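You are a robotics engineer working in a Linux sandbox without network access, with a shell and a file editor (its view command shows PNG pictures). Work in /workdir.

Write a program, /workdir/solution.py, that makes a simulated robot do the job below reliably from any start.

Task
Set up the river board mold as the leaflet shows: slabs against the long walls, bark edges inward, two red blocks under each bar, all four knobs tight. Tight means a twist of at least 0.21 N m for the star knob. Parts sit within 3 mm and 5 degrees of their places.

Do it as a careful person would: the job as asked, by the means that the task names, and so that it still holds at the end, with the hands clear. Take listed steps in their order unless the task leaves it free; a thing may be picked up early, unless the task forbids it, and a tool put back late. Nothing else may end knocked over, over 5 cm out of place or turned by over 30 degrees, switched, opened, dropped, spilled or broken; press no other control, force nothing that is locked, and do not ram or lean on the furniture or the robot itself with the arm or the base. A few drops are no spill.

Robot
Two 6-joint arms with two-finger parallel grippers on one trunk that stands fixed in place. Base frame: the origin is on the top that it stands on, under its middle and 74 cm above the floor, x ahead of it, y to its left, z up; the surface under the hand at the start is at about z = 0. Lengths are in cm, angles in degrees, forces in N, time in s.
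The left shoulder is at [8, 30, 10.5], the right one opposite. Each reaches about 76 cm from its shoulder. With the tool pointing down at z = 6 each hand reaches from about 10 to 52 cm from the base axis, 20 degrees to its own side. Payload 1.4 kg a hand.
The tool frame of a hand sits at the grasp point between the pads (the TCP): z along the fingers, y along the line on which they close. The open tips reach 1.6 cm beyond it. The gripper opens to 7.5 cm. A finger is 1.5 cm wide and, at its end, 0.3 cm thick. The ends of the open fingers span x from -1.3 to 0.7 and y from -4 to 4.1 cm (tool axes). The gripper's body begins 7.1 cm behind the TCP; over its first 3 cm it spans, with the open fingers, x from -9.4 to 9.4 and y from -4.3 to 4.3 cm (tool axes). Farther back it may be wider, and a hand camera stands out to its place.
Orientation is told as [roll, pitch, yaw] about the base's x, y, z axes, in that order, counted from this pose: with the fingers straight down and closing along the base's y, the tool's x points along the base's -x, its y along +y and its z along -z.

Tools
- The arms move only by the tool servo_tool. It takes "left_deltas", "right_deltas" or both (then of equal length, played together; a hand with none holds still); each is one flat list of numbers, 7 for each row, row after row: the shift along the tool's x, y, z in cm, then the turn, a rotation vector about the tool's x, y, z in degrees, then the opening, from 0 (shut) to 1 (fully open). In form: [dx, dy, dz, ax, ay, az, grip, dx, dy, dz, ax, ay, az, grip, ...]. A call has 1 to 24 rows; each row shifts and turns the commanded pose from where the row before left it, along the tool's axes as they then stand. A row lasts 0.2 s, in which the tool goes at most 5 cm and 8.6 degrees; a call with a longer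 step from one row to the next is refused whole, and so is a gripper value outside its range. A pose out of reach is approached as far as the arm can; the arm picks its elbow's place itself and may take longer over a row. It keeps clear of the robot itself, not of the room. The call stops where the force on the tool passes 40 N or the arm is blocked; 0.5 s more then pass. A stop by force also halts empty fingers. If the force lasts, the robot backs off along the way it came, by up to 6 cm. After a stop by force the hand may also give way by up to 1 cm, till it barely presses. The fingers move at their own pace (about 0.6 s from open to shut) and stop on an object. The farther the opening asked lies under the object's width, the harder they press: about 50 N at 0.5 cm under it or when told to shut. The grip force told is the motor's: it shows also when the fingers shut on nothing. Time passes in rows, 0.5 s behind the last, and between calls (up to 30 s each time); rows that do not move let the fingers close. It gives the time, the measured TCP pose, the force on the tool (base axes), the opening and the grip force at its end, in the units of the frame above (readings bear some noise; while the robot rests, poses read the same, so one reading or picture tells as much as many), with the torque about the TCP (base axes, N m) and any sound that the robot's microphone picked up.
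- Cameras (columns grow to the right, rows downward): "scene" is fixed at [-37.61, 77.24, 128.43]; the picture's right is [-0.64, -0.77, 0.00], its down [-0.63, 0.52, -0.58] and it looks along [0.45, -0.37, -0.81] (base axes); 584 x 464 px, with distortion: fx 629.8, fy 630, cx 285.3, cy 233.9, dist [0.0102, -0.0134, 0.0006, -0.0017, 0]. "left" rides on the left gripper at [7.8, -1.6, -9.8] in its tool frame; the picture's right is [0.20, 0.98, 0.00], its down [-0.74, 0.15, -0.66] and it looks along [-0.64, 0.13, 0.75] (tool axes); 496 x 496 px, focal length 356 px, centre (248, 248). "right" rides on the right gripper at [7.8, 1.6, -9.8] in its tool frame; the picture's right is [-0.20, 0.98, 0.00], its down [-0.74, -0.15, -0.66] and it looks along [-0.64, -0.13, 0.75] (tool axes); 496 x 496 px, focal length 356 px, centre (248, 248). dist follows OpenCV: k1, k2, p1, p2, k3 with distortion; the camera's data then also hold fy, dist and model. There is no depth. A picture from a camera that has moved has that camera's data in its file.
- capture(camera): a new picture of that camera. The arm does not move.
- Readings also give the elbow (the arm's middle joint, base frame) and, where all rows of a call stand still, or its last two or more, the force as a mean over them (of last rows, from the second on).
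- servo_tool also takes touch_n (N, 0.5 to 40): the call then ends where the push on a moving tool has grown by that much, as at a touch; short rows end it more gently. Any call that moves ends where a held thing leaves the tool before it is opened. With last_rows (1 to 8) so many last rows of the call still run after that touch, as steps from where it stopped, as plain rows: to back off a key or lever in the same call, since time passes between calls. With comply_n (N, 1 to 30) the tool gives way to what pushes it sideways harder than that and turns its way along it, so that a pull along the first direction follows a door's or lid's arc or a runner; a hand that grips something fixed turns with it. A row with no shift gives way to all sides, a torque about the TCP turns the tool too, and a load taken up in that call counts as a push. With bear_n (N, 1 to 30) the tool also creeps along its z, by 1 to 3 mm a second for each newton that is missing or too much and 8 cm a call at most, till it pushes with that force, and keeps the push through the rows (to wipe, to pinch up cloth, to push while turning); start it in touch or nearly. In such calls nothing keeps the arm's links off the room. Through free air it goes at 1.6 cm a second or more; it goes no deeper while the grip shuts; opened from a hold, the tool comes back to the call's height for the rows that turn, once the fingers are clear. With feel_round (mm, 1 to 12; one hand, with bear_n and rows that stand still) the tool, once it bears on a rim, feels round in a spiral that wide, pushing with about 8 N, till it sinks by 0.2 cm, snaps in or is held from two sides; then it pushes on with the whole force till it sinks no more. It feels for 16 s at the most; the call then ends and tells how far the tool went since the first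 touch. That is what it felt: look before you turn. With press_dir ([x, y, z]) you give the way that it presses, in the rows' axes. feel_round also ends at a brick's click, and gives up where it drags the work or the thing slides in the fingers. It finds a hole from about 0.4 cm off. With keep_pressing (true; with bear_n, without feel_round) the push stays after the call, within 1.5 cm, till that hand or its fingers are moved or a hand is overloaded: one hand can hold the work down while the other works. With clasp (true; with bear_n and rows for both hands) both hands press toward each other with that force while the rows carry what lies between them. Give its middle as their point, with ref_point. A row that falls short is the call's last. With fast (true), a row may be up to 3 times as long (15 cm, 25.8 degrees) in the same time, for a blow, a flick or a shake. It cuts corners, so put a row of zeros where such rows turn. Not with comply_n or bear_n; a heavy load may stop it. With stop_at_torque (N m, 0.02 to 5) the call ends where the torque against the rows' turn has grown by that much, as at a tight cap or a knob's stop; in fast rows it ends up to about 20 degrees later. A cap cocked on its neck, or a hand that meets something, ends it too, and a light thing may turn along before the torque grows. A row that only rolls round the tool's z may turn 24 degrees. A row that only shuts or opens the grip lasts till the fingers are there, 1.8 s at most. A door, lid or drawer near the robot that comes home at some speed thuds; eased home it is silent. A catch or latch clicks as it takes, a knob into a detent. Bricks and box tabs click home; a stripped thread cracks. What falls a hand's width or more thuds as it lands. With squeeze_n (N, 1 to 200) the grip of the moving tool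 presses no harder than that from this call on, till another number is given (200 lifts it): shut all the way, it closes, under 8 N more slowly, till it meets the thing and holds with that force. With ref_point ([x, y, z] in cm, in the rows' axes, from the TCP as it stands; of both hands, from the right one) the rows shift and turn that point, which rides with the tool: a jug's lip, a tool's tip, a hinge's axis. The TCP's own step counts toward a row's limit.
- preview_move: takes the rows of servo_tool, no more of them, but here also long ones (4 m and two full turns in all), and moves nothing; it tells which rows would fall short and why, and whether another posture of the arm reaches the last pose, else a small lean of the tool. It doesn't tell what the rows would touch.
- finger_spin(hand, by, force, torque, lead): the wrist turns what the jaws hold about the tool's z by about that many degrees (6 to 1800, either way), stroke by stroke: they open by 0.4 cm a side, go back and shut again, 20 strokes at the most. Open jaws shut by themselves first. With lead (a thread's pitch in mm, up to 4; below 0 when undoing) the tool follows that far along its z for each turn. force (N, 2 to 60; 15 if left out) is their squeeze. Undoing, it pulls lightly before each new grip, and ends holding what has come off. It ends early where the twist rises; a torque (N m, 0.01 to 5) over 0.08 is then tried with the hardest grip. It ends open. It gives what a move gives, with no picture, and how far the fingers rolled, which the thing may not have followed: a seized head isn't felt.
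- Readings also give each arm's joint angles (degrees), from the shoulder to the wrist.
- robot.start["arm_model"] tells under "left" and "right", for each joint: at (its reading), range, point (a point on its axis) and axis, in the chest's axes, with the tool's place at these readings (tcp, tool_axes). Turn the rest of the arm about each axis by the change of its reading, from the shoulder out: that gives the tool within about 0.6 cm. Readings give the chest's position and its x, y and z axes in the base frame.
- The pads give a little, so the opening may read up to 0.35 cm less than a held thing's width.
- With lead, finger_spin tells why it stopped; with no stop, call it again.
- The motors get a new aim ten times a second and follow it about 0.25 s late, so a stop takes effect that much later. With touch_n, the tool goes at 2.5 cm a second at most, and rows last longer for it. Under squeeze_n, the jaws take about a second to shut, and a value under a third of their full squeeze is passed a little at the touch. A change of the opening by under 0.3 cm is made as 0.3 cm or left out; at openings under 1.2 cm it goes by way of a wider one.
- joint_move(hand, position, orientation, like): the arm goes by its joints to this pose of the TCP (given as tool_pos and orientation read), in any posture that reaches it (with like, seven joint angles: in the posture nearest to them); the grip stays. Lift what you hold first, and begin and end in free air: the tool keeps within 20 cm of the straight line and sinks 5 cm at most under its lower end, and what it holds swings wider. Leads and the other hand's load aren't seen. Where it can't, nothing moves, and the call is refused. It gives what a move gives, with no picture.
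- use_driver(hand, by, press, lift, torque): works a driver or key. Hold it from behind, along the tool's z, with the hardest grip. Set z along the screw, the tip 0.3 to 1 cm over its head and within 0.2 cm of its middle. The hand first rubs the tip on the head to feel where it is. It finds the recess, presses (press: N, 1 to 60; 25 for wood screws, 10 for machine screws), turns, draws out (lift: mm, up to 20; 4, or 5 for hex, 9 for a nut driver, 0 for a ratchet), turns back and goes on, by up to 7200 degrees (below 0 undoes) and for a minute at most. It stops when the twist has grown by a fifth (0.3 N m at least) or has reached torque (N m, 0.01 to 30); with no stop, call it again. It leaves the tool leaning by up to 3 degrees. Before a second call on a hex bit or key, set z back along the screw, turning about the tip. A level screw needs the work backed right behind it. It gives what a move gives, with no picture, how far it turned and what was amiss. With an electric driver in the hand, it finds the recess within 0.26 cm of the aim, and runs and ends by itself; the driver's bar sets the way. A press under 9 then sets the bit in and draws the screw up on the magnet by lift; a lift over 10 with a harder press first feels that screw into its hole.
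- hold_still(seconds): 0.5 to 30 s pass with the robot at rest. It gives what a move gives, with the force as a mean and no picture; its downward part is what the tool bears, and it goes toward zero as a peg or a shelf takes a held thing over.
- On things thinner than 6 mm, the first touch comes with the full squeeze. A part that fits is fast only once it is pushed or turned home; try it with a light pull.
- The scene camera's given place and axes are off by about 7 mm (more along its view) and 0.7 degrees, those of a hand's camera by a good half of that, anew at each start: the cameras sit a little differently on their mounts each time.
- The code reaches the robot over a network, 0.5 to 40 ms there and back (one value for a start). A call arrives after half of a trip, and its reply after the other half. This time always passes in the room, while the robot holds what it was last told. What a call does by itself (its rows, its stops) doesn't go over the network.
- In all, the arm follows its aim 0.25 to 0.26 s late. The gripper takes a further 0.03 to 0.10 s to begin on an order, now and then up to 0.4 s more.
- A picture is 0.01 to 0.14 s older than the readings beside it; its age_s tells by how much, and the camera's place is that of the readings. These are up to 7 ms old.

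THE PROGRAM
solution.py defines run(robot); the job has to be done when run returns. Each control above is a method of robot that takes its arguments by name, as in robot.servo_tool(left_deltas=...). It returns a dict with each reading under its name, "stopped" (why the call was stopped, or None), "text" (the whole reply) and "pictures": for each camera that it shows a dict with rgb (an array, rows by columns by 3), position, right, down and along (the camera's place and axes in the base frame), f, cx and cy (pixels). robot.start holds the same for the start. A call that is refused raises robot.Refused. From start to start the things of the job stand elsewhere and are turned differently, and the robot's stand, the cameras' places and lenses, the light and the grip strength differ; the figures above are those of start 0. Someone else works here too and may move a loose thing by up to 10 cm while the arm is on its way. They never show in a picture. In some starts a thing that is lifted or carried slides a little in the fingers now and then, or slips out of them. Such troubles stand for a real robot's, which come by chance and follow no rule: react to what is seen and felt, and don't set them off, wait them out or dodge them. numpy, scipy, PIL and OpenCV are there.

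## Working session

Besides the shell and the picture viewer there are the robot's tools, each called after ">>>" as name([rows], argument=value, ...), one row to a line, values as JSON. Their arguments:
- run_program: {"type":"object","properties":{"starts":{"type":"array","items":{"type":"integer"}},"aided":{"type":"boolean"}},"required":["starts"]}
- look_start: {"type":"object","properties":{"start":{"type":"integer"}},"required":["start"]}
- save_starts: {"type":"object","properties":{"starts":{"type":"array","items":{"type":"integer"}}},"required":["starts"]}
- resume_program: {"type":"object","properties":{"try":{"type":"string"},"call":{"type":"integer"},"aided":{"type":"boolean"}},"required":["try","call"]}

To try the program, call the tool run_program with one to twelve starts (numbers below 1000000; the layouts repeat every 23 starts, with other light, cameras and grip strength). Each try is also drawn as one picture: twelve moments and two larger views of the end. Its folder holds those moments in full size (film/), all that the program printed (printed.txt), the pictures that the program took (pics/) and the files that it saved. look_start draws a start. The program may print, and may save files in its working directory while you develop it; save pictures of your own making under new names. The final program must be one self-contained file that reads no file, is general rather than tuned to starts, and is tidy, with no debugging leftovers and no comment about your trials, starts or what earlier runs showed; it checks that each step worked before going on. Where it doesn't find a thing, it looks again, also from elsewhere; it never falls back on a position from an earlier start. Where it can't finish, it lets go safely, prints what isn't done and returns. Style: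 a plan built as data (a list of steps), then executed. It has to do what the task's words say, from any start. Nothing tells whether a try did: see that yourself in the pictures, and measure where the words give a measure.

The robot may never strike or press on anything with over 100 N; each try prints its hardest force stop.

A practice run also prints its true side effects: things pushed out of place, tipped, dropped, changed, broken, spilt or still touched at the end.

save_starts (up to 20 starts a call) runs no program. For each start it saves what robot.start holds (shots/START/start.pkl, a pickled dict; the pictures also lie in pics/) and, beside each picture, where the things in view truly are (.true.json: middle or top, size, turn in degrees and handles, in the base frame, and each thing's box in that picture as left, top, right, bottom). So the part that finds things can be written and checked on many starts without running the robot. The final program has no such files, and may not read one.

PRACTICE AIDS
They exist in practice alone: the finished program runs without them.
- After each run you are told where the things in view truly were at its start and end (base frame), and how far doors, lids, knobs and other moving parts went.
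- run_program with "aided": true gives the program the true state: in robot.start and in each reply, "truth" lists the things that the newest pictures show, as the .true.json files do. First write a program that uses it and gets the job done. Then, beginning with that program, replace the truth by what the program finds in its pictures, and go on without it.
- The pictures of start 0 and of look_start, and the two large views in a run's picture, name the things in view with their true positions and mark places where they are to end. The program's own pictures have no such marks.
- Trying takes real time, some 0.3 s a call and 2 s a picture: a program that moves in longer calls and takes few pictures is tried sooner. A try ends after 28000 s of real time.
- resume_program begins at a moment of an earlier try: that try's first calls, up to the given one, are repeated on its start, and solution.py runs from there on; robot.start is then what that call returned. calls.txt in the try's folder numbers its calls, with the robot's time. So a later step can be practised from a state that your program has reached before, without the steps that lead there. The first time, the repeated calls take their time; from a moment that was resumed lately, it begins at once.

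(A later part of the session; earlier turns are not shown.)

>>> run_program(starts=[104,105,106,107,108,109,110,111,112,113,137,146], aided=true)

```text
start 104: the program ran to its end; ended at 2359 s after 1381 calls; force stops 0; side effects: none; picture: runs/047_start104/film.png
truly, at the start (base frame, cm): mold base middle [32.0, 23.3, 3.8], turned -1.0 degrees; long white wall middle [28.3, 41.2, 1.5], turned -3.0 degrees; yellow end wall middle [13.1, 56.6, 1.5], turned -46.0 degrees; clamp bar middle [31.1, 57.5, 0.5], turned -102.0 degrees; long white wall middle [25.3, 46.6, 1.5], turned 0.0 degrees; yellow end wall middle [41.2, 70.6, 1.5], turned 178.0 degrees; clamp bar middle [37.4, -7.7, 0.5], turned -87.0 degrees; dark walnut slab middle [42.5, 7.1, 0.9], turned 171.0 degrees; pale maple slab middle [35.0, -2.4, 0.9], turned 180.0 degrees; red block middle [12.1, -14.7, 0.6], turned -106.0 degrees; red block middle [24.3, -16.9, 0.6], turned -99.0 degrees; red block middle [45.7, -14.5, 0.6], turned -74.0 degrees; red block middle [50.5, -5.4, 0.6], turned 95.0 degrees; star knob middle [23.0, 65.0, 1.0], turned -67.0 degrees; star knob middle [34.1, 72.0, 1.0], turned -11.0 degrees; star knob middle [20.7, -23.5, 1.0], turned -39.0 degrees
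truly, at the end (base frame, cm): mold base middle [32.0, 23.3, 3.8], turned -1.0 degrees; long white wall middle [32.0, 30.4, 3.7], turned -1.0 degrees; yellow end wall middle [43.5, 23.2, 3.7], turned -1.0 degrees; clamp bar middle [38.0, 23.1, 5.7], turned -1.0 degrees; long white wall middle [31.8, 16.2, 3.7], turned 179.0 degrees; yellow end wall middle [20.4, 23.4, 3.7], turned 0.0 degrees; clamp bar middle [25.9, 23.3, 5.7], turned 179.0 degrees; dark walnut slab middle [31.9, 19.7, 3.1], turned 179.0 degrees; pale maple slab middle [32.2, 27.0, 3.1], turned -1.0 degrees; red block middle [26.0, 27.4, 4.6], turned 164.0 degrees; red block middle [38.1, 27.1, 4.6], turned 141.0 degrees; red block middle [26.0, 19.5, 4.6], turned -165.0 degrees; red block middle [38.0, 19.3, 4.6], turned 7.0 degrees; star knob middle [37.9, 16.2, 7.1], turned -52.0 degrees; star knob middle [38.0, 30.2, 7.1], turned 24.0 degrees; star knob middle [26.1, 30.4, 7.1], turned -145.0 degrees
survey 16 [-0.03 -0.45  0.3   1.79  0.51  3.98] | Trouble with the end wall: the end wall is off its place | Trouble with the end wall: the end wall is off its place | Trouble with the end wall: the end wall is off its place | Trouble with the block: the block is off its place | The mold is set up. | calls 1382 pics 211 real 3759 robot 3548

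start 105: the program ran to its end; ended at 1108 s after 680 calls; force stops 0; side effects: none; picture: runs/047_start105/film.png
truly, at the start (base frame, cm): mold base middle [33.7, 23.1, 3.8], turned -14.0 degrees; long white wall middle [35.0, 40.5, 1.5], turned 0.0 degrees; yellow end wall middle [23.3, 64.6, 1.5], turned 110.0 degrees; clamp bar middle [29.1, 51.4, 0.5], turned -97.0 degrees; long white wall middle [32.1, 45.3, 1.5], turned -2.0 degrees; yellow end wall middle [46.1, 63.7, 1.5], turned -19.0 degrees; clamp bar middle [42.5, -15.1, 0.5], turned 111.0 degrees; dark walnut slab middle [42.1, 2.0, 0.9], turned 169.0 degrees; pale maple slab middle [27.4, -6.7, 0.9], turned 179.0 degrees; red block middle [9.7, -16.6, 0.6], turned 141.0 degrees; red block middle [19.2, -15.9, 0.6], turned -129.0 degrees; red block middle [29.3, -19.8, 0.6], turned -146.0 degrees; star knob middle [22.0, 71.6, 1.0], turned 56.0 degrees; star knob middle [35.5, 57.2, 1.0], turned -172.0 degrees; star knob middle [26.1, -29.3, 1.0], turned -138.0 degrees; star knob middle [36.0, -31.2, 1.0], turned 143.0 degrees
truly, at the end (base frame, cm): mold base middle [33.7, 23.1, 3.8], turned -14.0 degrees; long white wall middle [31.9, 16.3, 3.7], turned 165.0 degrees; yellow end wall middle [22.4, 26.0, 3.7], turned -14.0 degrees; clamp bar middle [29.1, 51.4, 0.5], turned -97.0 degrees; long white wall middle [35.4, 30.0, 3.7], turned -14.0 degrees; yellow end wall middle [44.8, 20.1, 3.7], turned 166.0 degrees; clamp bar middle [42.5, -15.1, 0.5], turned 111.0 degrees; dark walnut slab middle [34.3, 26.7, 3.1], turned -14.0 degrees; pale maple slab middle [32.7, 19.6, 3.1], turned 165.0 degrees; red block middle [2.5, -17.5, 0.6], turned 137.0 degrees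; red block middle [38.6, 17.8, 4.6], turned 98.0 degrees; red block middle [28.8, 28.1, 4.6], turned -129.0 degrees; red block middle [40.5, 25.3, 4.6], turned 109.0 degrees; star knob middle [22.0, 71.6, 1.0], turned 56.0 degrees; star knob middle [35.5, 57.2, 1.0], turned -172.0 degrees; star knob middle [26.1, -29.3, 1.0], turned -138.0 degrees
survey 17 [-0.02 -0.07  0.09 -1.18  0.32  0.41] | MISSED block 5.41 | MISSED block 4.0 | MISSED block 4.0 | Trouble with the block: the right arm was stopped: stopped in row 4 (right hand): the arm was blocked (arm nea | Trouble with the block: the block is off its place | MISSED block 4.05 | MISSED block 4.05 | ...22 | MISSED block 3.94 | Trouble with the block: the right arm was stopped: stopped in row 7 (right hand): the arm was blocked (arm nea | Not done: blocks on the slabs; slabs checked once more; blocks checked once more; bars over the studs; knobs t | calls 681 pics 123 real 1494 robot 1310

start 106: the program ran to its end; ended at 1676 s after 1045 calls; force stops 0; side effects: none; picture: runs/047_start106/film.png
truly, at the start (base frame, cm): mold base middle [36.0, 35.0, 3.8], turned -2.0 degrees; long white wall middle [28.9, 50.0, 1.5], turned 0.0 degrees; yellow end wall middle [25.2, 69.7, 1.5], turned -93.0 degrees; clamp bar middle [34.5, 63.2, 0.5], turned -84.0 degrees; long white wall middle [36.7, 56.2, 1.5], turned -3.0 degrees; yellow end wall middle [44.6, 76.4, 1.5], turned -54.0 degrees; clamp bar middle [42.4, -3.9, 0.5], turned -80.0 degrees; dark walnut slab middle [35.3, 15.9, 0.9], turned -172.0 degrees; pale maple slab middle [28.8, 3.9, 0.9], turned 0.0 degrees; red block middle [8.4, -1.4, 0.6], turned -107.0 degrees; red block middle [20.4, -8.3, 0.6], turned -70.0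 degrees; red block middle [26.2, -1.6, 0.6], turned -29.0 degrees; red block middle [31.0, -5.8, 0.6], turned -173.0 degrees; star knob middle [23.3, 77.8, 1.0], turned -150.0 degrees; star knob middle [30.7, 79.4, 1.0], turned -148.0 degrees; star knob middle [8.9, -11.7, 1.0], turned -17.0 degrees
truly, at the end (base frame, cm): mold base middle [36.0, 35.1, 3.8], turned -2.0 degrees; long white wall middle [36.2, 42.1, 3.7], turned -2.0 degrees; yellow end wall middle [24.5, 35.4, 3.7], turned -2.0 degrees; clamp bar middle [30.0, 35.2, 5.7], turned -2.0 degrees; long white wall middle [35.7, 28.0, 3.7], turned 178.0 degrees; yellow end wall middle [47.5, 34.7, 3.7], turned 178.0 degrees; clamp bar middle [42.0, 34.8, 5.7], turned -2.0 degrees; dark walnut slab middle [36.0, 31.4, 3.1], turned 178.0 degrees; pale maple slab middle [36.2, 38.7, 3.1], turned -2.0 degrees; red block middle [29.8, 31.3, 4.6], turned -48.0 degrees; red block middle [42.3, 38.7, 4.6], turned -161.0 degrees; red block middle [41.9, 31.0, 4.6], turned 59.0 degrees; red block middle [30.2, 39.2, 4.6], turned -84.0 degrees; star knob middle [42.2, 41.9, 7.1], turned 94.0 degrees; star knob middle [30.2, 42.2, 7.1], turned -76.0 degrees; star knob middle [29.8, 28.3, 7.1], turned 26.0 degrees
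survey 17 [-0.07  0.15  0.01 -2.1   0.55  0.71] | Trouble with the end wall: the end wall is off its place | The mold is set up. | calls 1046 pics 150 real 2885 robot 2719

start 107: the program ran to its end; ended at 1762 s after 1054 calls; force stops 0; side effects: none; picture: runs/047_start107/film.png
truly, at the start (base frame, cm): mold base middle [32.2, 24.6, 3.8], turned 173.0 degrees; long white wall middle [35.4, 41.7, 1.5], turned -2.0 degrees; yellow end wall middle [15.8, 49.8, 1.5], turned -165.0 degrees; clamp bar middle [36.6, 54.5, 0.5], turned 92.0 degrees; long white wall middle [35.0, 46.5, 1.5], turned 0.0 degrees; yellow end wall middle [43.5, 59.0, 1.5], turned -90.0 degrees; clamp bar middle [37.6, -13.5, 0.5], turned -84.0 degrees; dark walnut slab middle [34.2, 4.3, 0.9], turned -169.0 degrees; pale maple slab middle [45.6, -5.6, 0.9], turned 176.0 degrees; red block middle [14.3, -24.0, 0.6], turned 143.0 degrees; red block middle [22.2, -10.0, 0.6], turned -80.0 degrees; red block middle [21.4, -21.7, 0.6], turned 19.0 degrees; red block middle [34.7, -19.8, 0.6], turned -116.0 degrees; star knob middle [33.0, 72.3, 1.0], turned 146.0 degrees; star knob middle [32.1, 61.7, 1.0], turned 88.0 degrees; star knob middle [37.2, -28.1, 1.0], turned -103.0 degrees
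truly, at the end (base frame, cm): mold base middle [32.2, 24.6, 3.8], turned 173.0 degrees; long white wall middle [33.1, 31.6, 3.7], turned -6.0 degrees; yellow end wall middle [20.8, 26.0, 3.7], turned 173.0 degrees; clamp bar middle [38.1, 23.8, 5.7], turned -7.0 degrees; long white wall middle [31.5, 17.6, 3.7], turned 173.0 degrees; yellow end wall middle [43.7, 23.1, 3.7], turned 173.0 degrees; clamp bar middle [26.3, 25.3, 5.7], turned -7.0 degrees; dark walnut slab middle [31.8, 21.0, 3.1], turned 173.0 degrees; pale maple slab middle [32.8, 28.2, 3.1], turned -6.0 degrees; red block middle [26.7, 29.1, 4.6], turned 47.0 degrees; red block middle [25.8, 21.4, 4.6], turned 4.0 degrees; star knob middle [27.1, 32.2, 7.1], turned -151.0 degrees; star knob middle [39.0, 30.9, 7.1], turned 10.0 degrees; star knob middle [25.5, 18.3, 7.1], turned -127.0 degrees; star knob middle [37.4, 17.0, 7.1], turned 57.0 degrees; yellow paint jar middle [28.0, -42.0, 5.1], turned -112.0 degrees
survey 17 [ 0.17 -0.32 -0.23 -1.65  1.25  0.05] | Trouble with the block: the block is off its place | The mold is set up. | calls 1055 pics 152 real 2891 robot 2716

start 108: the program ran to its end; ended at 1698 s after 1052 calls; force stops 0; side effects: none; picture: runs/047_start108/film.png
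truly, at the start (base frame, cm): mold base middle [33.9, 32.1, 3.8], turned 19.0 degrees; long white wall middle [34.4, 50.6, 1.5], turned -1.0 degrees; yellow end wall middle [34.1, 71.7, 1.5], turned 85.0 degrees; long white wall middle [33.7, 56.9, 1.5], turned 5.0 degrees; yellow end wall middle [47.0, 75.8, 1.5], turned 175.0 degrees; clamp bar middle [32.3, -4.5, 0.5], turned 75.0 degrees; dark walnut slab middle [33.0, 10.6, 0.9], turned 179.0 degrees; pale maple slab middle [34.6, 3.4, 0.9], turned -177.0 degrees; red block middle [12.1, 4.5, 0.6], turned 17.0 degrees; red block middle [37.1, -15.1, 0.6], turned -102.0 degrees; red block middle [27.9, -12.6, 0.6], turned -68.0 degrees; red block middle [50.4, 1.4, 0.6], turned -111.0 degrees; star knob middle [21.6, 74.8, 1.0], turned -158.0 degrees; star knob middle [30.2, 79.1, 1.0], turned -58.0 degrees; star knob middle [24.8, -17.6, 1.0], turned 97.0 degrees; star knob middle [44.1, -15.7, 1.0], turned -110.0 degrees
truly, at the end (base frame, cm): mold base middle [33.9, 32.1, 3.8], turned 19.0 degrees; long white wall middle [31.6, 38.8, 3.7], turned 19.0 degrees; yellow end wall middle [44.9, 35.9, 3.7], turned 19.0 degrees; clamp bar middle [39.6, 34.1, 5.7], turned 19.0 degrees; long white wall middle [36.3, 25.5, 3.7], turned -161.0 degrees; yellow end wall middle [23.0, 28.2, 3.7], turned 19.0 degrees; clamp bar middle [28.2, 30.2, 5.7], turned 19.0 degrees; dark walnut slab middle [35.2, 28.7, 3.1], turned -161.0 degrees; pale maple slab middle [32.8, 35.6, 3.1], turned 19.0 degrees; star knob middle [41.9, 27.5, 7.1], turned 142.0 degrees; star knob middle [25.9, 36.8, 7.1], turned 41.0 degrees; star knob middle [37.3, 40.7, 7.1], turned -8.0 degrees; star knob middle [30.6, 23.6, 7.1], turned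 -108.0 degrees; yellow paint jar middle [28.0, -32.0, 5.1], turned -112.0 degrees; green paint jar middle [43.0, -30.0, 5.1], turned -96.0 degrees; leaflet middle [65.5, 35.1, 13.3], turned -90.0 degrees
survey 17 [-0.21 -0.09  0.23  1.67  0.46  2.36] | SLID long wall [ 0.09  0.01 -1.44 -0.01  0.02  0.01] | Trouble with the block: the block is off its place | Trouble with the knob: the knob does not show in the fingers | The mold is set up. | calls 1053 pics 157 real 2797 robot 2624

start 109: the program ran to its end; ended at 1695 s after 991 calls; force stops 0; side effects: none; picture: runs/047_start109/film.png
truly, at the start (base frame, cm): mold base middle [32.3, 27.4, 3.8], turned 166.0 degrees; long white wall middle [23.4, 48.8, 1.5], turned -1.0 degrees; yellow end wall middle [35.8, 72.6, 1.5], turned -85.0 degrees; clamp bar middle [35.7, 62.4, 0.5], turned -83.0 degrees; long white wall middle [31.4, 55.2, 1.5], turned -4.0 degrees; yellow end wall middle [41.9, 66.7, 1.5], turned -90.0 degrees; clamp bar middle [36.6, -2.9, 0.5], turned -91.0 degrees; dark walnut slab middle [35.9, 10.0, 0.9], turned 178.0 degrees; pale maple slab middle [29.9, 3.4, 0.9], turned -178.0 degrees; red block middle [10.3, -5.2, 0.6], turned -107.0 degrees; red block middle [17.9, -3.9, 0.6], turned -121.0 degrees; red block middle [48.7, -2.9, 0.6], turned 98.0 degrees; red block middle [58.4, -5.8, 0.6], turned 164.0 degrees; star knob middle [5.0, 65.6, 1.0], turned 110.0 degrees; star knob middle [42.3, 77.6, 1.0], turned 101.0 degrees; star knob middle [28.4, -16.8, 1.0], turned -125.0 degrees
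truly, at the end (base frame, cm): mold base middle [32.3, 27.4, 3.8], turned 166.0 degrees; long white wall middle [34.0, 34.3, 3.7], turned -14.0 degrees; yellow end wall middle [43.6, 24.8, 3.7], turned -14.0 degrees; clamp bar middle [26.5, 28.8, 5.7], turned -14.0 degrees; long white wall middle [30.7, 20.5, 3.7], turned 166.0 degrees; yellow end wall middle [21.1, 30.3, 3.7], turned -14.0 degrees; clamp bar middle [38.2, 26.0, 5.7], turned -14.0 degrees; dark walnut slab middle [33.1, 31.0, 3.1], turned -14.0 degrees; pale maple slab middle [31.3, 23.9, 3.1], turned 166.0 degrees; red block middle [27.4, 32.5, 4.6], turned 176.0 degrees; star knob middle [24.8, 22.0, 7.1], turned 128.0 degrees; star knob middle [36.5, 19.2, 7.1], turned 128.0 degrees; star knob middle [28.1, 35.6, 7.1], turned -81.0 degrees; star knob middle [39.8, 32.8, 7.1], turned 109.0 degrees; yellow paint jar middle [28.0, -32.0, 5.1], turned -112.0 degrees; green paint jar middle [43.0, -30.0, 5.1], turned -96.0 degrees
survey 17 [ 0.87  0.03 -0.16 -2.46  0.48  3.85] | Trouble with the knob: the right arm was stopped: stopped in row 1 (right hand): the held thing left the tool; | The mold is set up. | calls 992 pics 142 real 2690 robot 2532

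start 110: the program ran to its end; ended at 2039 s after 1116 calls; force stops 0; side effects: none; picture: runs/047_start110/film.png
truly, at the start (base frame, cm): mold base middle [31.8, 30.1, 3.8], turned 2.0 degrees; long white wall middle [31.2, 44.4, 1.5], turned 2.0 degrees; yellow end wall middle [5.7, 47.7, 1.5], turned -38.0 degrees; clamp bar middle [30.7, 56.9, 0.5], turned -92.0 degrees; long white wall middle [32.7, 51.5, 1.5], turned 4.0 degrees; yellow end wall middle [35.3, 67.5, 1.5], turned 19.0 degrees; clamp bar middle [33.8, -10.1, 0.5], turned -91.0 degrees; dark walnut slab middle [24.4, 5.4, 0.9], turned 5.0 degrees; pale maple slab middle [27.3, -2.1, 0.9], turned 180.0 degrees; red block middle [4.7, -7.6, 0.6], turned -161.0 degrees; red block middle [17.2, -9.6, 0.6], turned -95.0 degrees; red block middle [36.6, -22.7, 0.6], turned 115.0 degrees; red block middle [53.5, -1.5, 0.6], turned 21.0 degrees; star knob middle [19.4, 62.6, 1.0], turned -97.0 degrees; star knob middle [19.4, -21.9, 1.0], turned 46.0 degrees; star knob middle [28.7, -27.7, 1.0], turned 162.0 degrees
truly, at the end (base frame, cm): mold base middle [31.8, 30.1, 3.8], turned 2.0 degrees; long white wall middle [31.5, 37.2, 3.7], turned 2.0 degrees; yellow end wall middle [20.2, 29.6, 3.7], turned 2.0 degrees; clamp bar middle [25.8, 29.9, 5.7], turned -178.0 degrees; long white wall middle [32.1, 23.1, 3.7], turned -178.0 degrees; yellow end wall middle [43.3, 30.5, 3.7], turned 2.0 degrees; clamp bar middle [37.8, 30.3, 5.7], turned 2.0 degrees; dark walnut slab middle [31.7, 33.8, 3.1], turned 2.0 degrees; pale maple slab middle [31.7, 26.5, 3.1], turned -178.0 degrees; red block middle [37.8, 26.5, 4.6], turned -68.0 degrees; red block middle [26.0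, 26.1, 4.6], turned -3.0 degrees; red block middle [37.6, 34.2, 4.6], turned 28.0 degrees; red block middle [25.5, 33.8, 4.6], turned -67.0 degrees; star knob middle [38.0, 23.3, 7.1], turned -162.0 degrees; star knob middle [26.0, 22.9, 7.1], turned -45.0 degrees; star knob middle [25.5, 36.9, 7.1], turned 108.0 degrees
survey 16 [ 0.33 -0.16 -0.04 -2.17  2.79  3.48] | MISSED block 5.39 | The mold is set up. | calls 1117 pics 179 real 3202 robot 2978

start 111: the program ran to its end; ended at 1685 s after 986 calls; force stops 0; side effects: none; picture: runs/047_start111/film.png
truly, at the start (base frame, cm): mold base middle [33.5, 30.4, 3.8], turned 79.0 degrees; long white wall middle [33.5, 51.1, 1.5], turned 1.0 degrees; yellow end wall middle [10.6, 64.7, 1.5], turned -53.0 degrees; clamp bar middle [35.6, 62.6, 0.5], turned -91.0 degrees; long white wall middle [34.2, 56.4, 1.5], turned -178.0 degrees; yellow end wall middle [36.2, 76.7, 1.5], turned -6.0 degrees; clamp bar middle [38.0, -5.4, 0.5], turned -83.0 degrees; dark walnut slab middle [32.4, 9.1, 0.9], turned -180.0 degrees; pale maple slab middle [31.4, 2.0, 0.9], turned 180.0 degrees; red block middle [13.0, -1.6, 0.6], turned -139.0 degrees; red block middle [25.9, -3.4, 0.6], turned -72.0 degrees; red block middle [33.0, -13.6, 0.6], turned -58.0 degrees; red block middle [40.8, -14.6, 0.6], turned 17.0 degrees; star knob middle [22.1, 69.7, 1.0], turned 172.0 degrees; star knob middle [25.6, 78.4, 1.0], turned 172.0 degrees; star knob middle [19.3, -12.6, 1.0], turned 102.0 degrees
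truly, at the end (base frame, cm): mold base middle [33.4, 30.4, 3.8], turned 79.0 degrees; long white wall middle [40.3, 29.1, 3.7], turned -100.0 degrees; yellow end wall middle [35.6, 41.8, 3.7], turned -101.0 degrees; clamp bar middle [32.4, 24.5, 5.7], turned -101.0 degrees; long white wall middle [26.5, 31.7, 3.7], turned 79.0 degrees; yellow end wall middle [31.5, 19.0, 3.7], turned -101.0 degrees; clamp bar middle [34.7, 36.2, 5.7], turned -101.0 degrees; dark walnut slab middle [29.9, 31.1, 3.1], turned 79.0 degrees; pale maple slab middle [37.0, 29.7, 3.1], turned -100.0 degrees; red block middle [30.8, 37.0, 4.6], turned -84.0 degrees; red block middle [38.6, 35.5, 4.6], turned 5.0 degrees; star knob middle [27.7, 37.6, 7.1], turned -140.0 degrees; star knob middle [39.2, 23.2, 7.1], turned 129.0 degrees; star knob middle [41.5, 34.9, 7.1], turned -33.0 degrees; yellow paint jar middle [28.0, -32.0, 5.1], turned -112.0 degrees; green paint jar middle [43.0, -30.0, 5.1], turned -96.0 degrees
survey 17 [-0.05 -0.33 -0.05 -2.73 -2.72 -0.37] | Trouble with the maple slab: the left arm was stopped: stopped in row 4 (left hand): the held thing left the t | The mold is set up. | calls 987 pics 148 real 2847 robot 2701

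start 112: the program ran to its end; ended at 1769 s after 1079 calls; force stops 0; side effects: none; picture: runs/047_start112/film.png
truly, at the start (base frame, cm): mold base middle [37.8, 30.9, 3.8], turned -88.0 degrees; long white wall middle [36.2, 51.6, 1.5], turned -3.0 degrees; yellow end wall middle [38.2, 60.4, 1.5], turned -89.0 degrees; clamp bar middle [32.0, 64.8, 0.5], turned -92.0 degrees; long white wall middle [35.0, 56.5, 1.5], turned 0.0 degrees; yellow end wall middle [46.3, 73.2, 1.5], turned -162.0 degrees; clamp bar middle [42.5, -4.0, 0.5], turned -98.0 degrees; dark walnut slab middle [34.7, 10.9, 0.9], turned -178.0 degrees; pale maple slab middle [41.4, 3.3, 0.9], turned -179.0 degrees; red block middle [21.8, -1.8, 0.6], turned 173.0 degrees; red block middle [31.2, -9.2, 0.6], turned -104.0 degrees; red block middle [45.3, -10.7, 0.6], turned -110.0 degrees; red block middle [26.4, -0.5, 0.6], turned -52.0 degrees; star knob middle [19.6, 76.8, 1.0], turned 101.0 degrees; star knob middle [28.3, 80.1, 1.0], turned 170.0 degrees; star knob middle [15.6, -20.4, 1.0], turned -176.0 degrees
truly, at the end (base frame, cm): mold base middle [37.8, 30.9, 3.8], turned -88.0 degrees; long white wall middle [44.8, 31.2, 3.7], turned -88.0 degrees; yellow end wall middle [37.4, 42.5, 3.7], turned -88.0 degrees; clamp bar middle [38.0, 24.9, 5.7], turned -88.0 degrees; long white wall middle [30.7, 30.7, 3.7], turned 92.0 degrees; yellow end wall middle [38.4, 19.4, 3.7], turned 92.0 degrees; clamp bar middle [37.6, 36.9, 5.7], turned -88.0 degrees; dark walnut slab middle [41.4, 31.2, 3.1], turned -88.0 degrees; pale maple slab middle [34.1, 30.9, 3.1], turned 92.0 degrees; red block middle [34.2, 24.8, 4.6], turned 176.0 degrees; red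 block middle [41.9, 25.1, 4.6], turned -101.0 degrees; red block middle [33.7, 36.8, 4.6], turned -49.0 degrees; star knob middle [44.6, 37.2, 7.1], turned 154.0 degrees; star knob middle [45.0, 25.2, 7.1], turned -40.0 degrees; star knob middle [31.0, 24.7, 7.1], turned -169.0 degrees; yellow paint jar middle [28.0, -32.0, 5.1], turned -112.0 degrees
survey 17 [ 0.26 -0.52  0.03  0.36  2.   -4.42] | Trouble with the bar: the left arm was stopped: stopped in row 6 (left hand): the held thing left the tool; th | Trouble with the bar: the bar is off its place | The mold is set up. | calls 1080 pics 152 real 2923 robot 2748

start 113: the program ran to its end; ended at 1617 s after 952 calls; force stops 0; side effects: none; picture: runs/047_start113/film.png
truly, at the start (base frame, cm): mold base middle [32.1, 27.5, 3.8], turned -178.0 degrees; long white wall middle [33.9, 42.5, 1.5], turned 1.0 degrees; yellow end wall middle [9.4, 64.5, 1.5], turned 96.0 degrees; clamp bar middle [23.2, 55.9, 0.5], turned -83.0 degrees; long white wall middle [30.0, 49.0, 1.5], turned -5.0 degrees; yellow end wall middle [36.9, 66.5, 1.5], turned 24.0 degrees; clamp bar middle [40.2, -4.8, 0.5], turned -88.0 degrees; dark walnut slab middle [38.2, 12.4, 0.9], turned -175.0 degrees; pale maple slab middle [34.4, 2.3, 0.9], turned -172.0 degrees; red block middle [21.4, -10.9, 0.6], turned 84.0 degrees; red block middle [16.1, -1.4, 0.6], turned -74.0 degrees; red block middle [33.0, -13.0, 0.6], turned 89.0 degrees; red block middle [53.7, -3.4, 0.6], turned -38.0 degrees; star knob middle [15.9, 76.3, 1.0], turned -75.0 degrees; star knob middle [28.9, 81.7, 1.0], turned -136.0 degrees; star knob middle [9.1, -13.5, 1.0], turned -148.0 degrees
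truly, at the end (base frame, cm): mold base middle [32.1, 27.5, 3.8], turned -178.0 degrees; long white wall middle [31.9, 34.6, 3.7], turned 2.0 degrees; yellow end wall middle [43.7, 27.8, 3.7], turned -178.0 degrees; clamp bar middle [26.2, 27.4, 5.7], turned 1.0 degrees; long white wall middle [32.3, 20.5, 3.7], turned -178.0 degrees; yellow end wall middle [20.6, 27.2, 3.7], turned 2.0 degrees; clamp bar middle [38.2, 27.7, 5.7], turned 2.0 degrees; dark walnut slab middle [32.2, 23.9, 3.1], turned -178.0 degrees; pale maple slab middle [32.1, 31.2, 3.1], turned 2.0 degrees; red block middle [26.0, 31.2, 4.6], turned 152.0 degrees; star knob middle [25.9, 34.4, 7.1], turned -31.0 degrees; star knob middle [38.3, 20.7, 7.1], turned 144.0 degrees; star knob middle [26.4, 20.4, 7.1], turned -122.0 degrees; star knob middle [37.9, 34.7, 7.1], turned 33.0 degrees; yellow paint jar middle [28.0, -32.0, 5.1], turned -112.0 degrees; green paint jar middle [43.0, -30.0, 5.1], turned -96.0 degrees
survey 17 [ 0.42 -0.24  0.05  0.26  3.17 -0.89] | The mold is set up. | calls 953 pics 134 real 2728 robot 2586

start 137: the program ran to its end; ended at 1832 s after 1062 calls; force stops 0; side effects: none; picture: runs/047_start137/film.png
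truly, at the start (base frame, cm): mold base middle [34.2, 25.4, 3.8], turned 2.0 degrees; long white wall middle [29.7, 46.3, 1.5], turned 25.0 degrees; yellow end wall middle [8.6, 69.0, 1.5], turned 177.0 degrees; clamp bar middle [34.0, 64.4, 0.5], turned -89.0 degrees; long white wall middle [25.6, 57.1, 1.5], turned -1.0 degrees; yellow end wall middle [38.4, 77.6, 1.5], turned 175.0 degrees; clamp bar middle [32.3, -8.4, 0.5], turned 73.0 degrees; dark walnut slab middle [33.5, 9.9, 0.9], turned -178.0 degrees; pale maple slab middle [42.3, 1.2, 0.9], turned 168.0 degrees; red block middle [21.6, -1.4, 0.6], turned -96.0 degrees; red block middle [20.1, -6.0, 0.6], turned 122.0 degrees; red block middle [37.3, -19.7, 0.6], turned -162.0 degrees; red block middle [30.7, -19.7, 0.6], turned 116.0 degrees; star knob middle [24.5, 72.5, 1.0], turned 114.0 degrees; star knob middle [30.4, 74.4, 1.0], turned -102.0 degrees; star knob middle [19.9, -19.6, 1.0], turned -30.0 degrees
truly, at the end (base frame, cm): mold base middle [34.2, 25.4, 3.8], turned 2.0 degrees; long white wall middle [34.0, 32.4, 3.7], turned 2.0 degrees; yellow end wall middle [45.7, 25.8, 3.7], turned -178.0 degrees; clamp bar middle [40.2, 25.5, 5.7], turned 2.0 degrees; long white wall middle [34.5, 18.3, 3.7], turned -178.0 degrees; yellow end wall middle [22.7, 25.0, 3.7], turned 2.0 degrees; clamp bar middle [28.2, 25.1, 5.7], turned -178.0 degrees; dark walnut slab middle [34.3, 21.7, 3.1], turned -178.0 degrees; pale maple slab middle [34.2, 29.0, 3.1], turned 2.0 degrees; red block middle [40.2, 29.5, 4.6], turned 34.0 degrees; star knob middle [40.5, 18.6, 7.1], turned -102.0 degrees; star knob middle [39.9, 32.6, 7.1], turned -3.0 degrees; star knob middle [28.5, 18.1, 7.1], turned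 -4.0 degrees; star knob middle [27.9, 32.1, 7.1], turned -35.0 degrees; yellow paint jar middle [28.0, -32.0, 5.1], turned -112.0 degrees; green paint jar middle [43.0, -30.0, 5.1], turned -96.0 degrees
survey 17 [ 0.12 -0.46 -0.15 -0.49  0.52  0.79] | The mold is set up. | calls 1063 pics 149 real 3142 robot 2977

start 146: the program ran to its end; ended at 1973 s after 1239 calls; force stops 0; side effects: none; picture: runs/047_start146/film.png
truly, at the start (base frame, cm): mold base middle [24.2, 26.9, 3.8], turned -87.0 degrees; long white wall middle [27.5, 46.3, 1.5], turned 2.0 degrees; yellow end wall middle [8.8, 57.3, 1.5], turned -59.0 degrees; clamp bar middle [34.8, 58.6, 0.5], turned -98.0 degrees; long white wall middle [31.6, 53.0, 1.5], turned -1.0 degrees; clamp bar middle [32.2, -9.2, 0.5], turned -94.0 degrees; dark walnut slab middle [30.6, 6.4, 0.9], turned -179.0 degrees; pale maple slab middle [34.3, -2.3, 0.9], turned 173.0 degrees; red block middle [10.7, 0.0, 0.6], turned 49.0 degrees; red block middle [14.9, -13.0, 0.6], turned -117.0 degrees; red block middle [23.8, -14.2, 0.6], turned -89.0 degrees; red block middle [30.0, -15.2, 0.6], turned 93.0 degrees; star knob middle [18.1, 64.6, 1.0], turned 163.0 degrees; star knob middle [32.7, 73.7, 1.0], turned 98.0 degrees; star knob middle [5.1, -9.3, 1.0], turned -62.0 degrees; star knob middle [26.9, -23.1, 1.0], turned -117.0 degrees
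truly, at the end (base frame, cm): mold base middle [24.1, 26.9, 3.8], turned -87.0 degrees; long white wall middle [31.2, 27.3, 3.7], turned -87.0 degrees; yellow end wall middle [23.6, 38.4, 3.7], turned -87.0 degrees; clamp bar middle [23.9, 33.0, 5.7], turned -88.0 degrees; long white wall middle [17.1, 26.6, 3.7], turned 93.0 degrees; yellow end wall middle [24.8, 15.4, 3.7], turned -87.0 degrees; clamp bar middle [24.3, 20.9, 5.7], turned -88.0 degrees; dark walnut slab middle [27.8, 27.1, 3.1], turned -87.0 degrees; pale maple slab middle [20.5, 26.8, 3.1], turned 93.0 degrees; red block middle [20.6, 20.7, 4.6], turned 171.0 degrees; red block middle [28.3, 21.2, 4.6], turned -55.0 degrees; red block middle [27.8, 33.2, 4.6], turned 65.0 degrees; red block middle [20.0, 32.7, 4.6], turned -54.0 degrees; star knob middle [30.8, 33.3, 7.1], turned -144.0 degrees; star knob middle [16.9, 32.6, 7.1], turned -128.0 degrees; star knob middle [31.4, 21.3, 7.1], turned 4.0 degrees
survey 17 [ 0.05  0.03  0.34  1.66  0.83 -0.39] | Trouble with the end wall: the left arm was stopped: stopped in row 9 (left hand): the held thing left the too | Trouble with the block: the block is off its place | Trouble with the bar: the left arm was stopped: stopped in row 7 (left hand): the held thing left the tool; th | SLID knob [ 0.16 -0.08 -0.96  0.01  0.01 -0.07] | Trouble with the knob: the right arm was stopped: stopped in row 1 (right hand): the held thing left the tool; | The mold is set up. | calls 1240 pics 170 real 3373 robot 3185
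```

```bash
cd /workdir; python3 t85.py '047_*'; ls runs/047_start105; cat runs/047_start105/full.txt | cut -c1-220 | head -150
```

```text
047_start104 block 0.8 1.3 0.8 0.7 | slab 0.3 2.0 | wall 0.9 0.6 | wall 1.3 1.3 | bar 1.1 1.2
047_start106 block 1.1 1.0 0.2 2.2 | slab 1.3 1.0 | wall 0.1 0.5 | wall 1.3 0.2 | bar 0.6 1.1
047_start107 block 0.6 0.9 0.4 0.5 | slab 1.6 0.4 | wall 2.1 1.2 | wall 0.9 0.5 | bar 1.6 0.4
047_start108 block 0.4 0.9 1.0 1.0 | slab 1.0 0.9 | wall 1.7 1.2 | wall 0.8 0.5 | bar 0.6 0.2
047_start109 block 0.6 0.9 1.0 0.5 | slab 1.1 1.5 | wall 1.5 2.1 | wall 1.2 1.0 | bar 0.7 0.4
047_start110 block 1.4 1.3 1.3 0.2 | slab 1.9 1.2 | wall 1.2 0.5 | wall 0.9 1.0 | bar 0.4 0.5
047_start111 block 0.7 1.3 2.3 0.8 | slab 0.4 0.3 | wall 2.5 1.1 | wall 0.1 0.5 | bar 1.0 1.8
047_start112 block 0.0 1.6 0.8 0.2 | slab 1.4 1.3 | wall 0.7 2.0 | wall 1.1 0.1 | bar 0.4 0.5
047_start113 block 1.5 1.0 0.7 0.9 | slab 1.0 0.5 | wall 1.1 0.3 | wall 0.6 0.5 | bar 0.8 0.8
047_start137 block 1.3 1.2 1.3 1.7 | slab 0.8 1.5 | wall 1.2 0.4 | wall 0.7 1.0 | bar 0.1 1.1
047_start146 block 0.7 1.2 0.1 1.2 | slab 1.2 0.5 | wall 0.9 0.2 | wall 1.2 0.5 | bar 1.3 2.0
red block 44 mean [-0.02 -0.03  0.15 -0.15  0.29  0.02] sd [0.75 0.75 0.73 0.74 0.82 0.61] max [1.44 1.48 1.56 1.67 2.2  2.28]
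slab 22 mean [ 0.1  -0.07  0.1   0.47  0.17  0.27] sd [1.   0.57 1.   0.33 0.95 0.59] max [1.37 1.51 1.54 1.55 1.87 2.05]
yellow end wall 22 mean [-0.07 -0.18  0.51 -0.18  0.31 -0.05] sd [0.62 1.1  0.35 1.1  0.78 0.96] max [1.54 1.66 1.99 2.08 2.1  2.49]
long white wall 22 mean [-0.14 -0.06 -0.14  0.59 -0.01  0.09] sd [0.53 0.67 0.53 0.33 0.61 0.61] max [1.08 1.16 1.17 1.26 1.28 1.3 ]
clamp bar 22 mean [-0.12 -0.35  0.06 -0.35  0.13 -0.28] sd [0.49 0.75 0.5  0.75 0.73 0.57] max [1.13 1.19 1.33 1.62 1.76 1.96]
knob 35 mean [-0.04 -0.01  0.04 -0.08  0.03  0.02] sd [0.36 0.32 0.36 0.31 0.34 0.33] max [0.61 0.7  0.76 0.85 1.2  1.5 ]
calls.txt
film
film.png
full.txt
log.pkl
pics
printed.txt
solution.py
state_128.pkl
state_185.pkl
state_247.pkl
state_290.pkl
state_364.pkl
state_407.pkl
state_409.pkl
state_436.pkl
state_466.pkl
state_468.pkl
state_525.pkl
state_54.pkl
state_572.pkl
state_591.pkl
state_593.pkl
state_624.pkl
state_626.pkl
state_642.pkl
state_644.pkl
state_676.pkl
state_678.pkl
state_81.pkl
views.pkl
    [pic 0]
    [pic 1]
    [pic 2]
    [pic 3]
   excess 1.5
    [pic 4]
    [pic 5]
    [pic 6]
    [pic 7]
    [pic 8]
    [pic 9]
    [pic 10]
    [pic 11]
    [pic 12]
    [pic 13]
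    [pic 14]
    [pic 15]
    [pic 16]
    [pic 17]
    [pic 18]
    [pic 19]
    [pic 20]
    [pic 21]
    [pic 22]
survey 17 [-0.02 -0.07  0.09 -1.18  0.32  0.41]
 == checkpoint 54  t=86
    [pic 23]
   follow long wall 0.97 0.5
 pick long wall left [32.58 45.17 -0.03] moved 0.12 0.1
   settle [ 1.94  0.88 -0.42] [0.12 0.17 0.06]
   settle [1.5  2.11 1.27] [ 0.19 -0.17  0.16]
   settle [ 0.4   0.51 -0.63] [ 0.2   0.03 -0.14]
   excess 1.7
    [pic 24]
   follow long wall 0.97 0.075
   held [ 0.05  0.03 -2.28  0.07 -0.3   0.13] 2.57
    [pic 25]
   follow long wall 0.95 0.075
   held [ 0.05  0.03 -2.28  0.07 -0.3   0.13] 2.57
   follow base 0.94 0.03
    [pic 26]
   follow long wall 0.96 0.075
   held [ 0.05  0.03 -2.28  0.07 -0.3   0.13] 2.57
   follow base 1.0 0.03
   settle [ 1.18  0.95 -0.63] [ 0.02 -0.72  0.15]
   settle [-2.12 -0.85 -2.23] [-0.02  0.73 -0.13]
   settle [ 0.88  0.55 -0.73] [ 0.09 -0.02  0.06]
   settle [ 0.08 -0.45 -0.83] [-0.17  0.15 -0.03]
    [pic 27]
   follow long wall 0.95 0.075
   held [ 0.05  0.03 -2.28  0.07 -0.3   0.12] 2.57
   follow base 1.0 0.03
  align [ 0.35  0.11 -1.19] [0.35 0.17 1.37]
   settle [1.06 0.13 1.13] [-0.   -0.05  0.05]
  sink 4.50 [ 0.45  0.48 46.36] [ 0.45  0.55 46.54] [-0.3 -0.1 -1. ]
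  sink 2.65 [ 1.09  0.33 29.89] [ 1.09  0.52 30.31] [-1.7 -0.4 -1.5]
  sink 2.09 [ 0.28  0.7  21.99] [ 0.28  0.88 22.3 ] [ 1.5  0.1 -1.1]
  sink -0.55 [0.65 1.02 0.33] [0.65 1.07 0.64] [ 2.4 -0.1  2.6]
    [pic 28]
   follow base 0.8 0.03
   follow base 0.78 0.4
   follow long wall 0.98 0.12
 INSPECT long wall [-0.55 -0.22  1.08] [0.55 0.3  1.37] ('true', array([ 0.29, -0.88,  0.  ]))
 == checkpoint 81  t=146
    [pic 29]
   follow long wall 0.89 0.5
 pick long wall left [35.23 40.41  0.  ] moved 0.16 0.0
   settle [-0.02 -0.14  0.03] [ 0.02 -0.05 -0.22]
   settle [1.98 0.61 1.72] [-0.04 -0.18  0.01]
   settle [ 0.58 -0.49 -1.58] [ 0.06 -0.08 -0.22]
   settle [-1.12  0.21 -0.78] [-0.13  0.22  0.04]
   excess 1.8
    [pic 30]
   follow long wall 0.87 0.075
   follow long wall 0.86 0.3
   follow long wall 0.86 0.8999999999999999
   held [  0.52   0.03  -2.3   -0.1  -14.92   0.1 ] 2.57
   excess 1.5
   settle [-3.01 -1.38  0.14] [-0.02  0.9   0.14]
   settle [-1.11  1.12 -0.06] [0.28 0.26 0.38]
 set down [27.76 42.62  0.04 -0.01  0.    2.62]
    [pic 31]
   follow long wall 0.96 0.5
 pick long wall left [27.79 42.55  2.62] moved 0.07 0.1
   settle [ 0.32 -0.37  0.21] [-0.49 -0.42  0.17]
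   settle [ 2.25 -0.21  0.78] [-0.05 -0.95 -0.14]
   settle [-1.75 -0.51 -0.32] [-0.25  0.09  0.27]
   settle [ 0.85 -0.41  0.08] [-0.26 -0.13 -0.03]
    [pic 32]
   follow long wall 0.9 0.075
   held [  -0.08   -0.04   -2.4     0.03    0.26 -180.08] 2.57
    [pic 33]
   follow long wall 0.8 0.075
   follow long wall 0.82 0.3
   follow long wall 0.83 0.8999999999999999
   held [  -0.08   -0.04   -2.4     0.03    0.26 -180.08] 2.57
   follow base 0.96 0.03
    [pic 34]
   follow long wall 0.92 0.075
   held [  -0.08   -0.04   -2.4     0.03    0.26 -180.08] 2.57
   follow base 0.96 0.03
   settle [ 1.67 -0.68  0.34] [ 0.14 -0.   -0.12]
   settle [ 1.27  0.32 -2.26] [-0.03  0.14  0.09]
   settle [ 0.27  0.22 -2.16] [ 0.31  0.26 -0.12]
   settle [ 0.27 -0.28 -1.06] [-0.05  0.05 -0.01]
    [pic 35]
   follow long wall 0.92 0.075
   held [  -0.08   -0.04   -2.4     0.03    0.26 -180.07] 2.57
   follow base 0.96 0.03
  align [-0.52  0.45 -1.19] [0.52 0.57 1.2 ]
   settle [ 0.44  0.41 -1.79] [-0.12 -0.08  0.2 ]
   settle [-1.26 -0.29 -0.29] [ 0.05  0.18 -0.2 ]
  sink 4.50 [-1.44 -0.6  46.75] [ 1.44  0.72 47.25] [ 0.4 -0.7 -0.2]
  sink 2.65 [-1.84  0.11 34.93] [ 1.86  0.36 36.29] [ 1.2 -0.3  4.7]
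  sink 2.59 [-1.1   0.23 28.28] [ 1.1   0.35 29.03] [ 1.1 -0.6 -1.4]
  sink -0.55 [-0.62 -0.44  0.84] [0.62 0.56 1.46] [ 1.6 -0.5  1.6]
    [pic 36]
   follow base 0.87 0.03
   follow base 0.86 0.4
   follow long wall 0.96 0.12
 INSPECT long wall [ 0.84 -0.07  0.59] [0.84 0.07 0.69] ('true', array([0.04, 0.09, 0.  ]))
 == checkpoint 128  t=211
   excess 1.2
    [pic 37]
   follow end wall 0.97 0.5
 pick end wall left [23.59 64.53  0.36] moved 0.11 0.0
   settle [-0.55 -0.74  0.09] [-0.31 -0.14 -0.15]
   settle [-0.18 -0.3   1.91] [-0.   -0.13  0.14]
   settle [0.22 1.4  0.51] [ 0.16 -0.28 -0.06]
    [pic 38]
   follow end wall 1.0 0.075
   held [ 0.98 -0.02 -2.27 -0.21  1.14 -0.08] 1.1
    [pic 39]
   follow end wall 0.98 0.075
   held [ 0.99 -0.05 -2.42  0.49  0.85  0.11] 1.1
   follow base 0.98 0.03
   settle [-0.69 -0.43 -0.47] [-0.23  0.17 -0.15]
   settle [-0.39  0.87 -0.27] [ 0.04 -0.01  0.25]
   settle [-0.19  0.27 -0.37] [-0.06  0.02 -0.05]
    [pic 40]
   follow end wall 1.0 0.075
   held [ 0.99 -0.05 -2.41  0.45  0.87  0.07] 1.1
   follow base 0.95 0.03
  align [-0.31 -0.15 -0.39] [0.31 0.37 0.41]
   settle [-0.49  0.75 -0.7 ] [-0.02 -0.15  0.  ]
  sink 2.10 [-0.71 -0.62 20.72] [ 0.71  0.72 20.82] [ 0.6 -1.6  0.5]
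  sink -0.55 [-0.22 -0.01  4.99] [0.22 0.11 5.09] [-0.7 -0.1 13.5]
  sink -0.55 [-0.65  0.32  4.96] [0.65 0.55 4.97] [-0.9 -0.6 11.9]
   settle [-1.08 -0.08 -2.7 ] [ 0.12  0.02 -0.3 ]
   settle [-0.58  0.82 -0.6 ] [-0.02  0.27  0.39]
```

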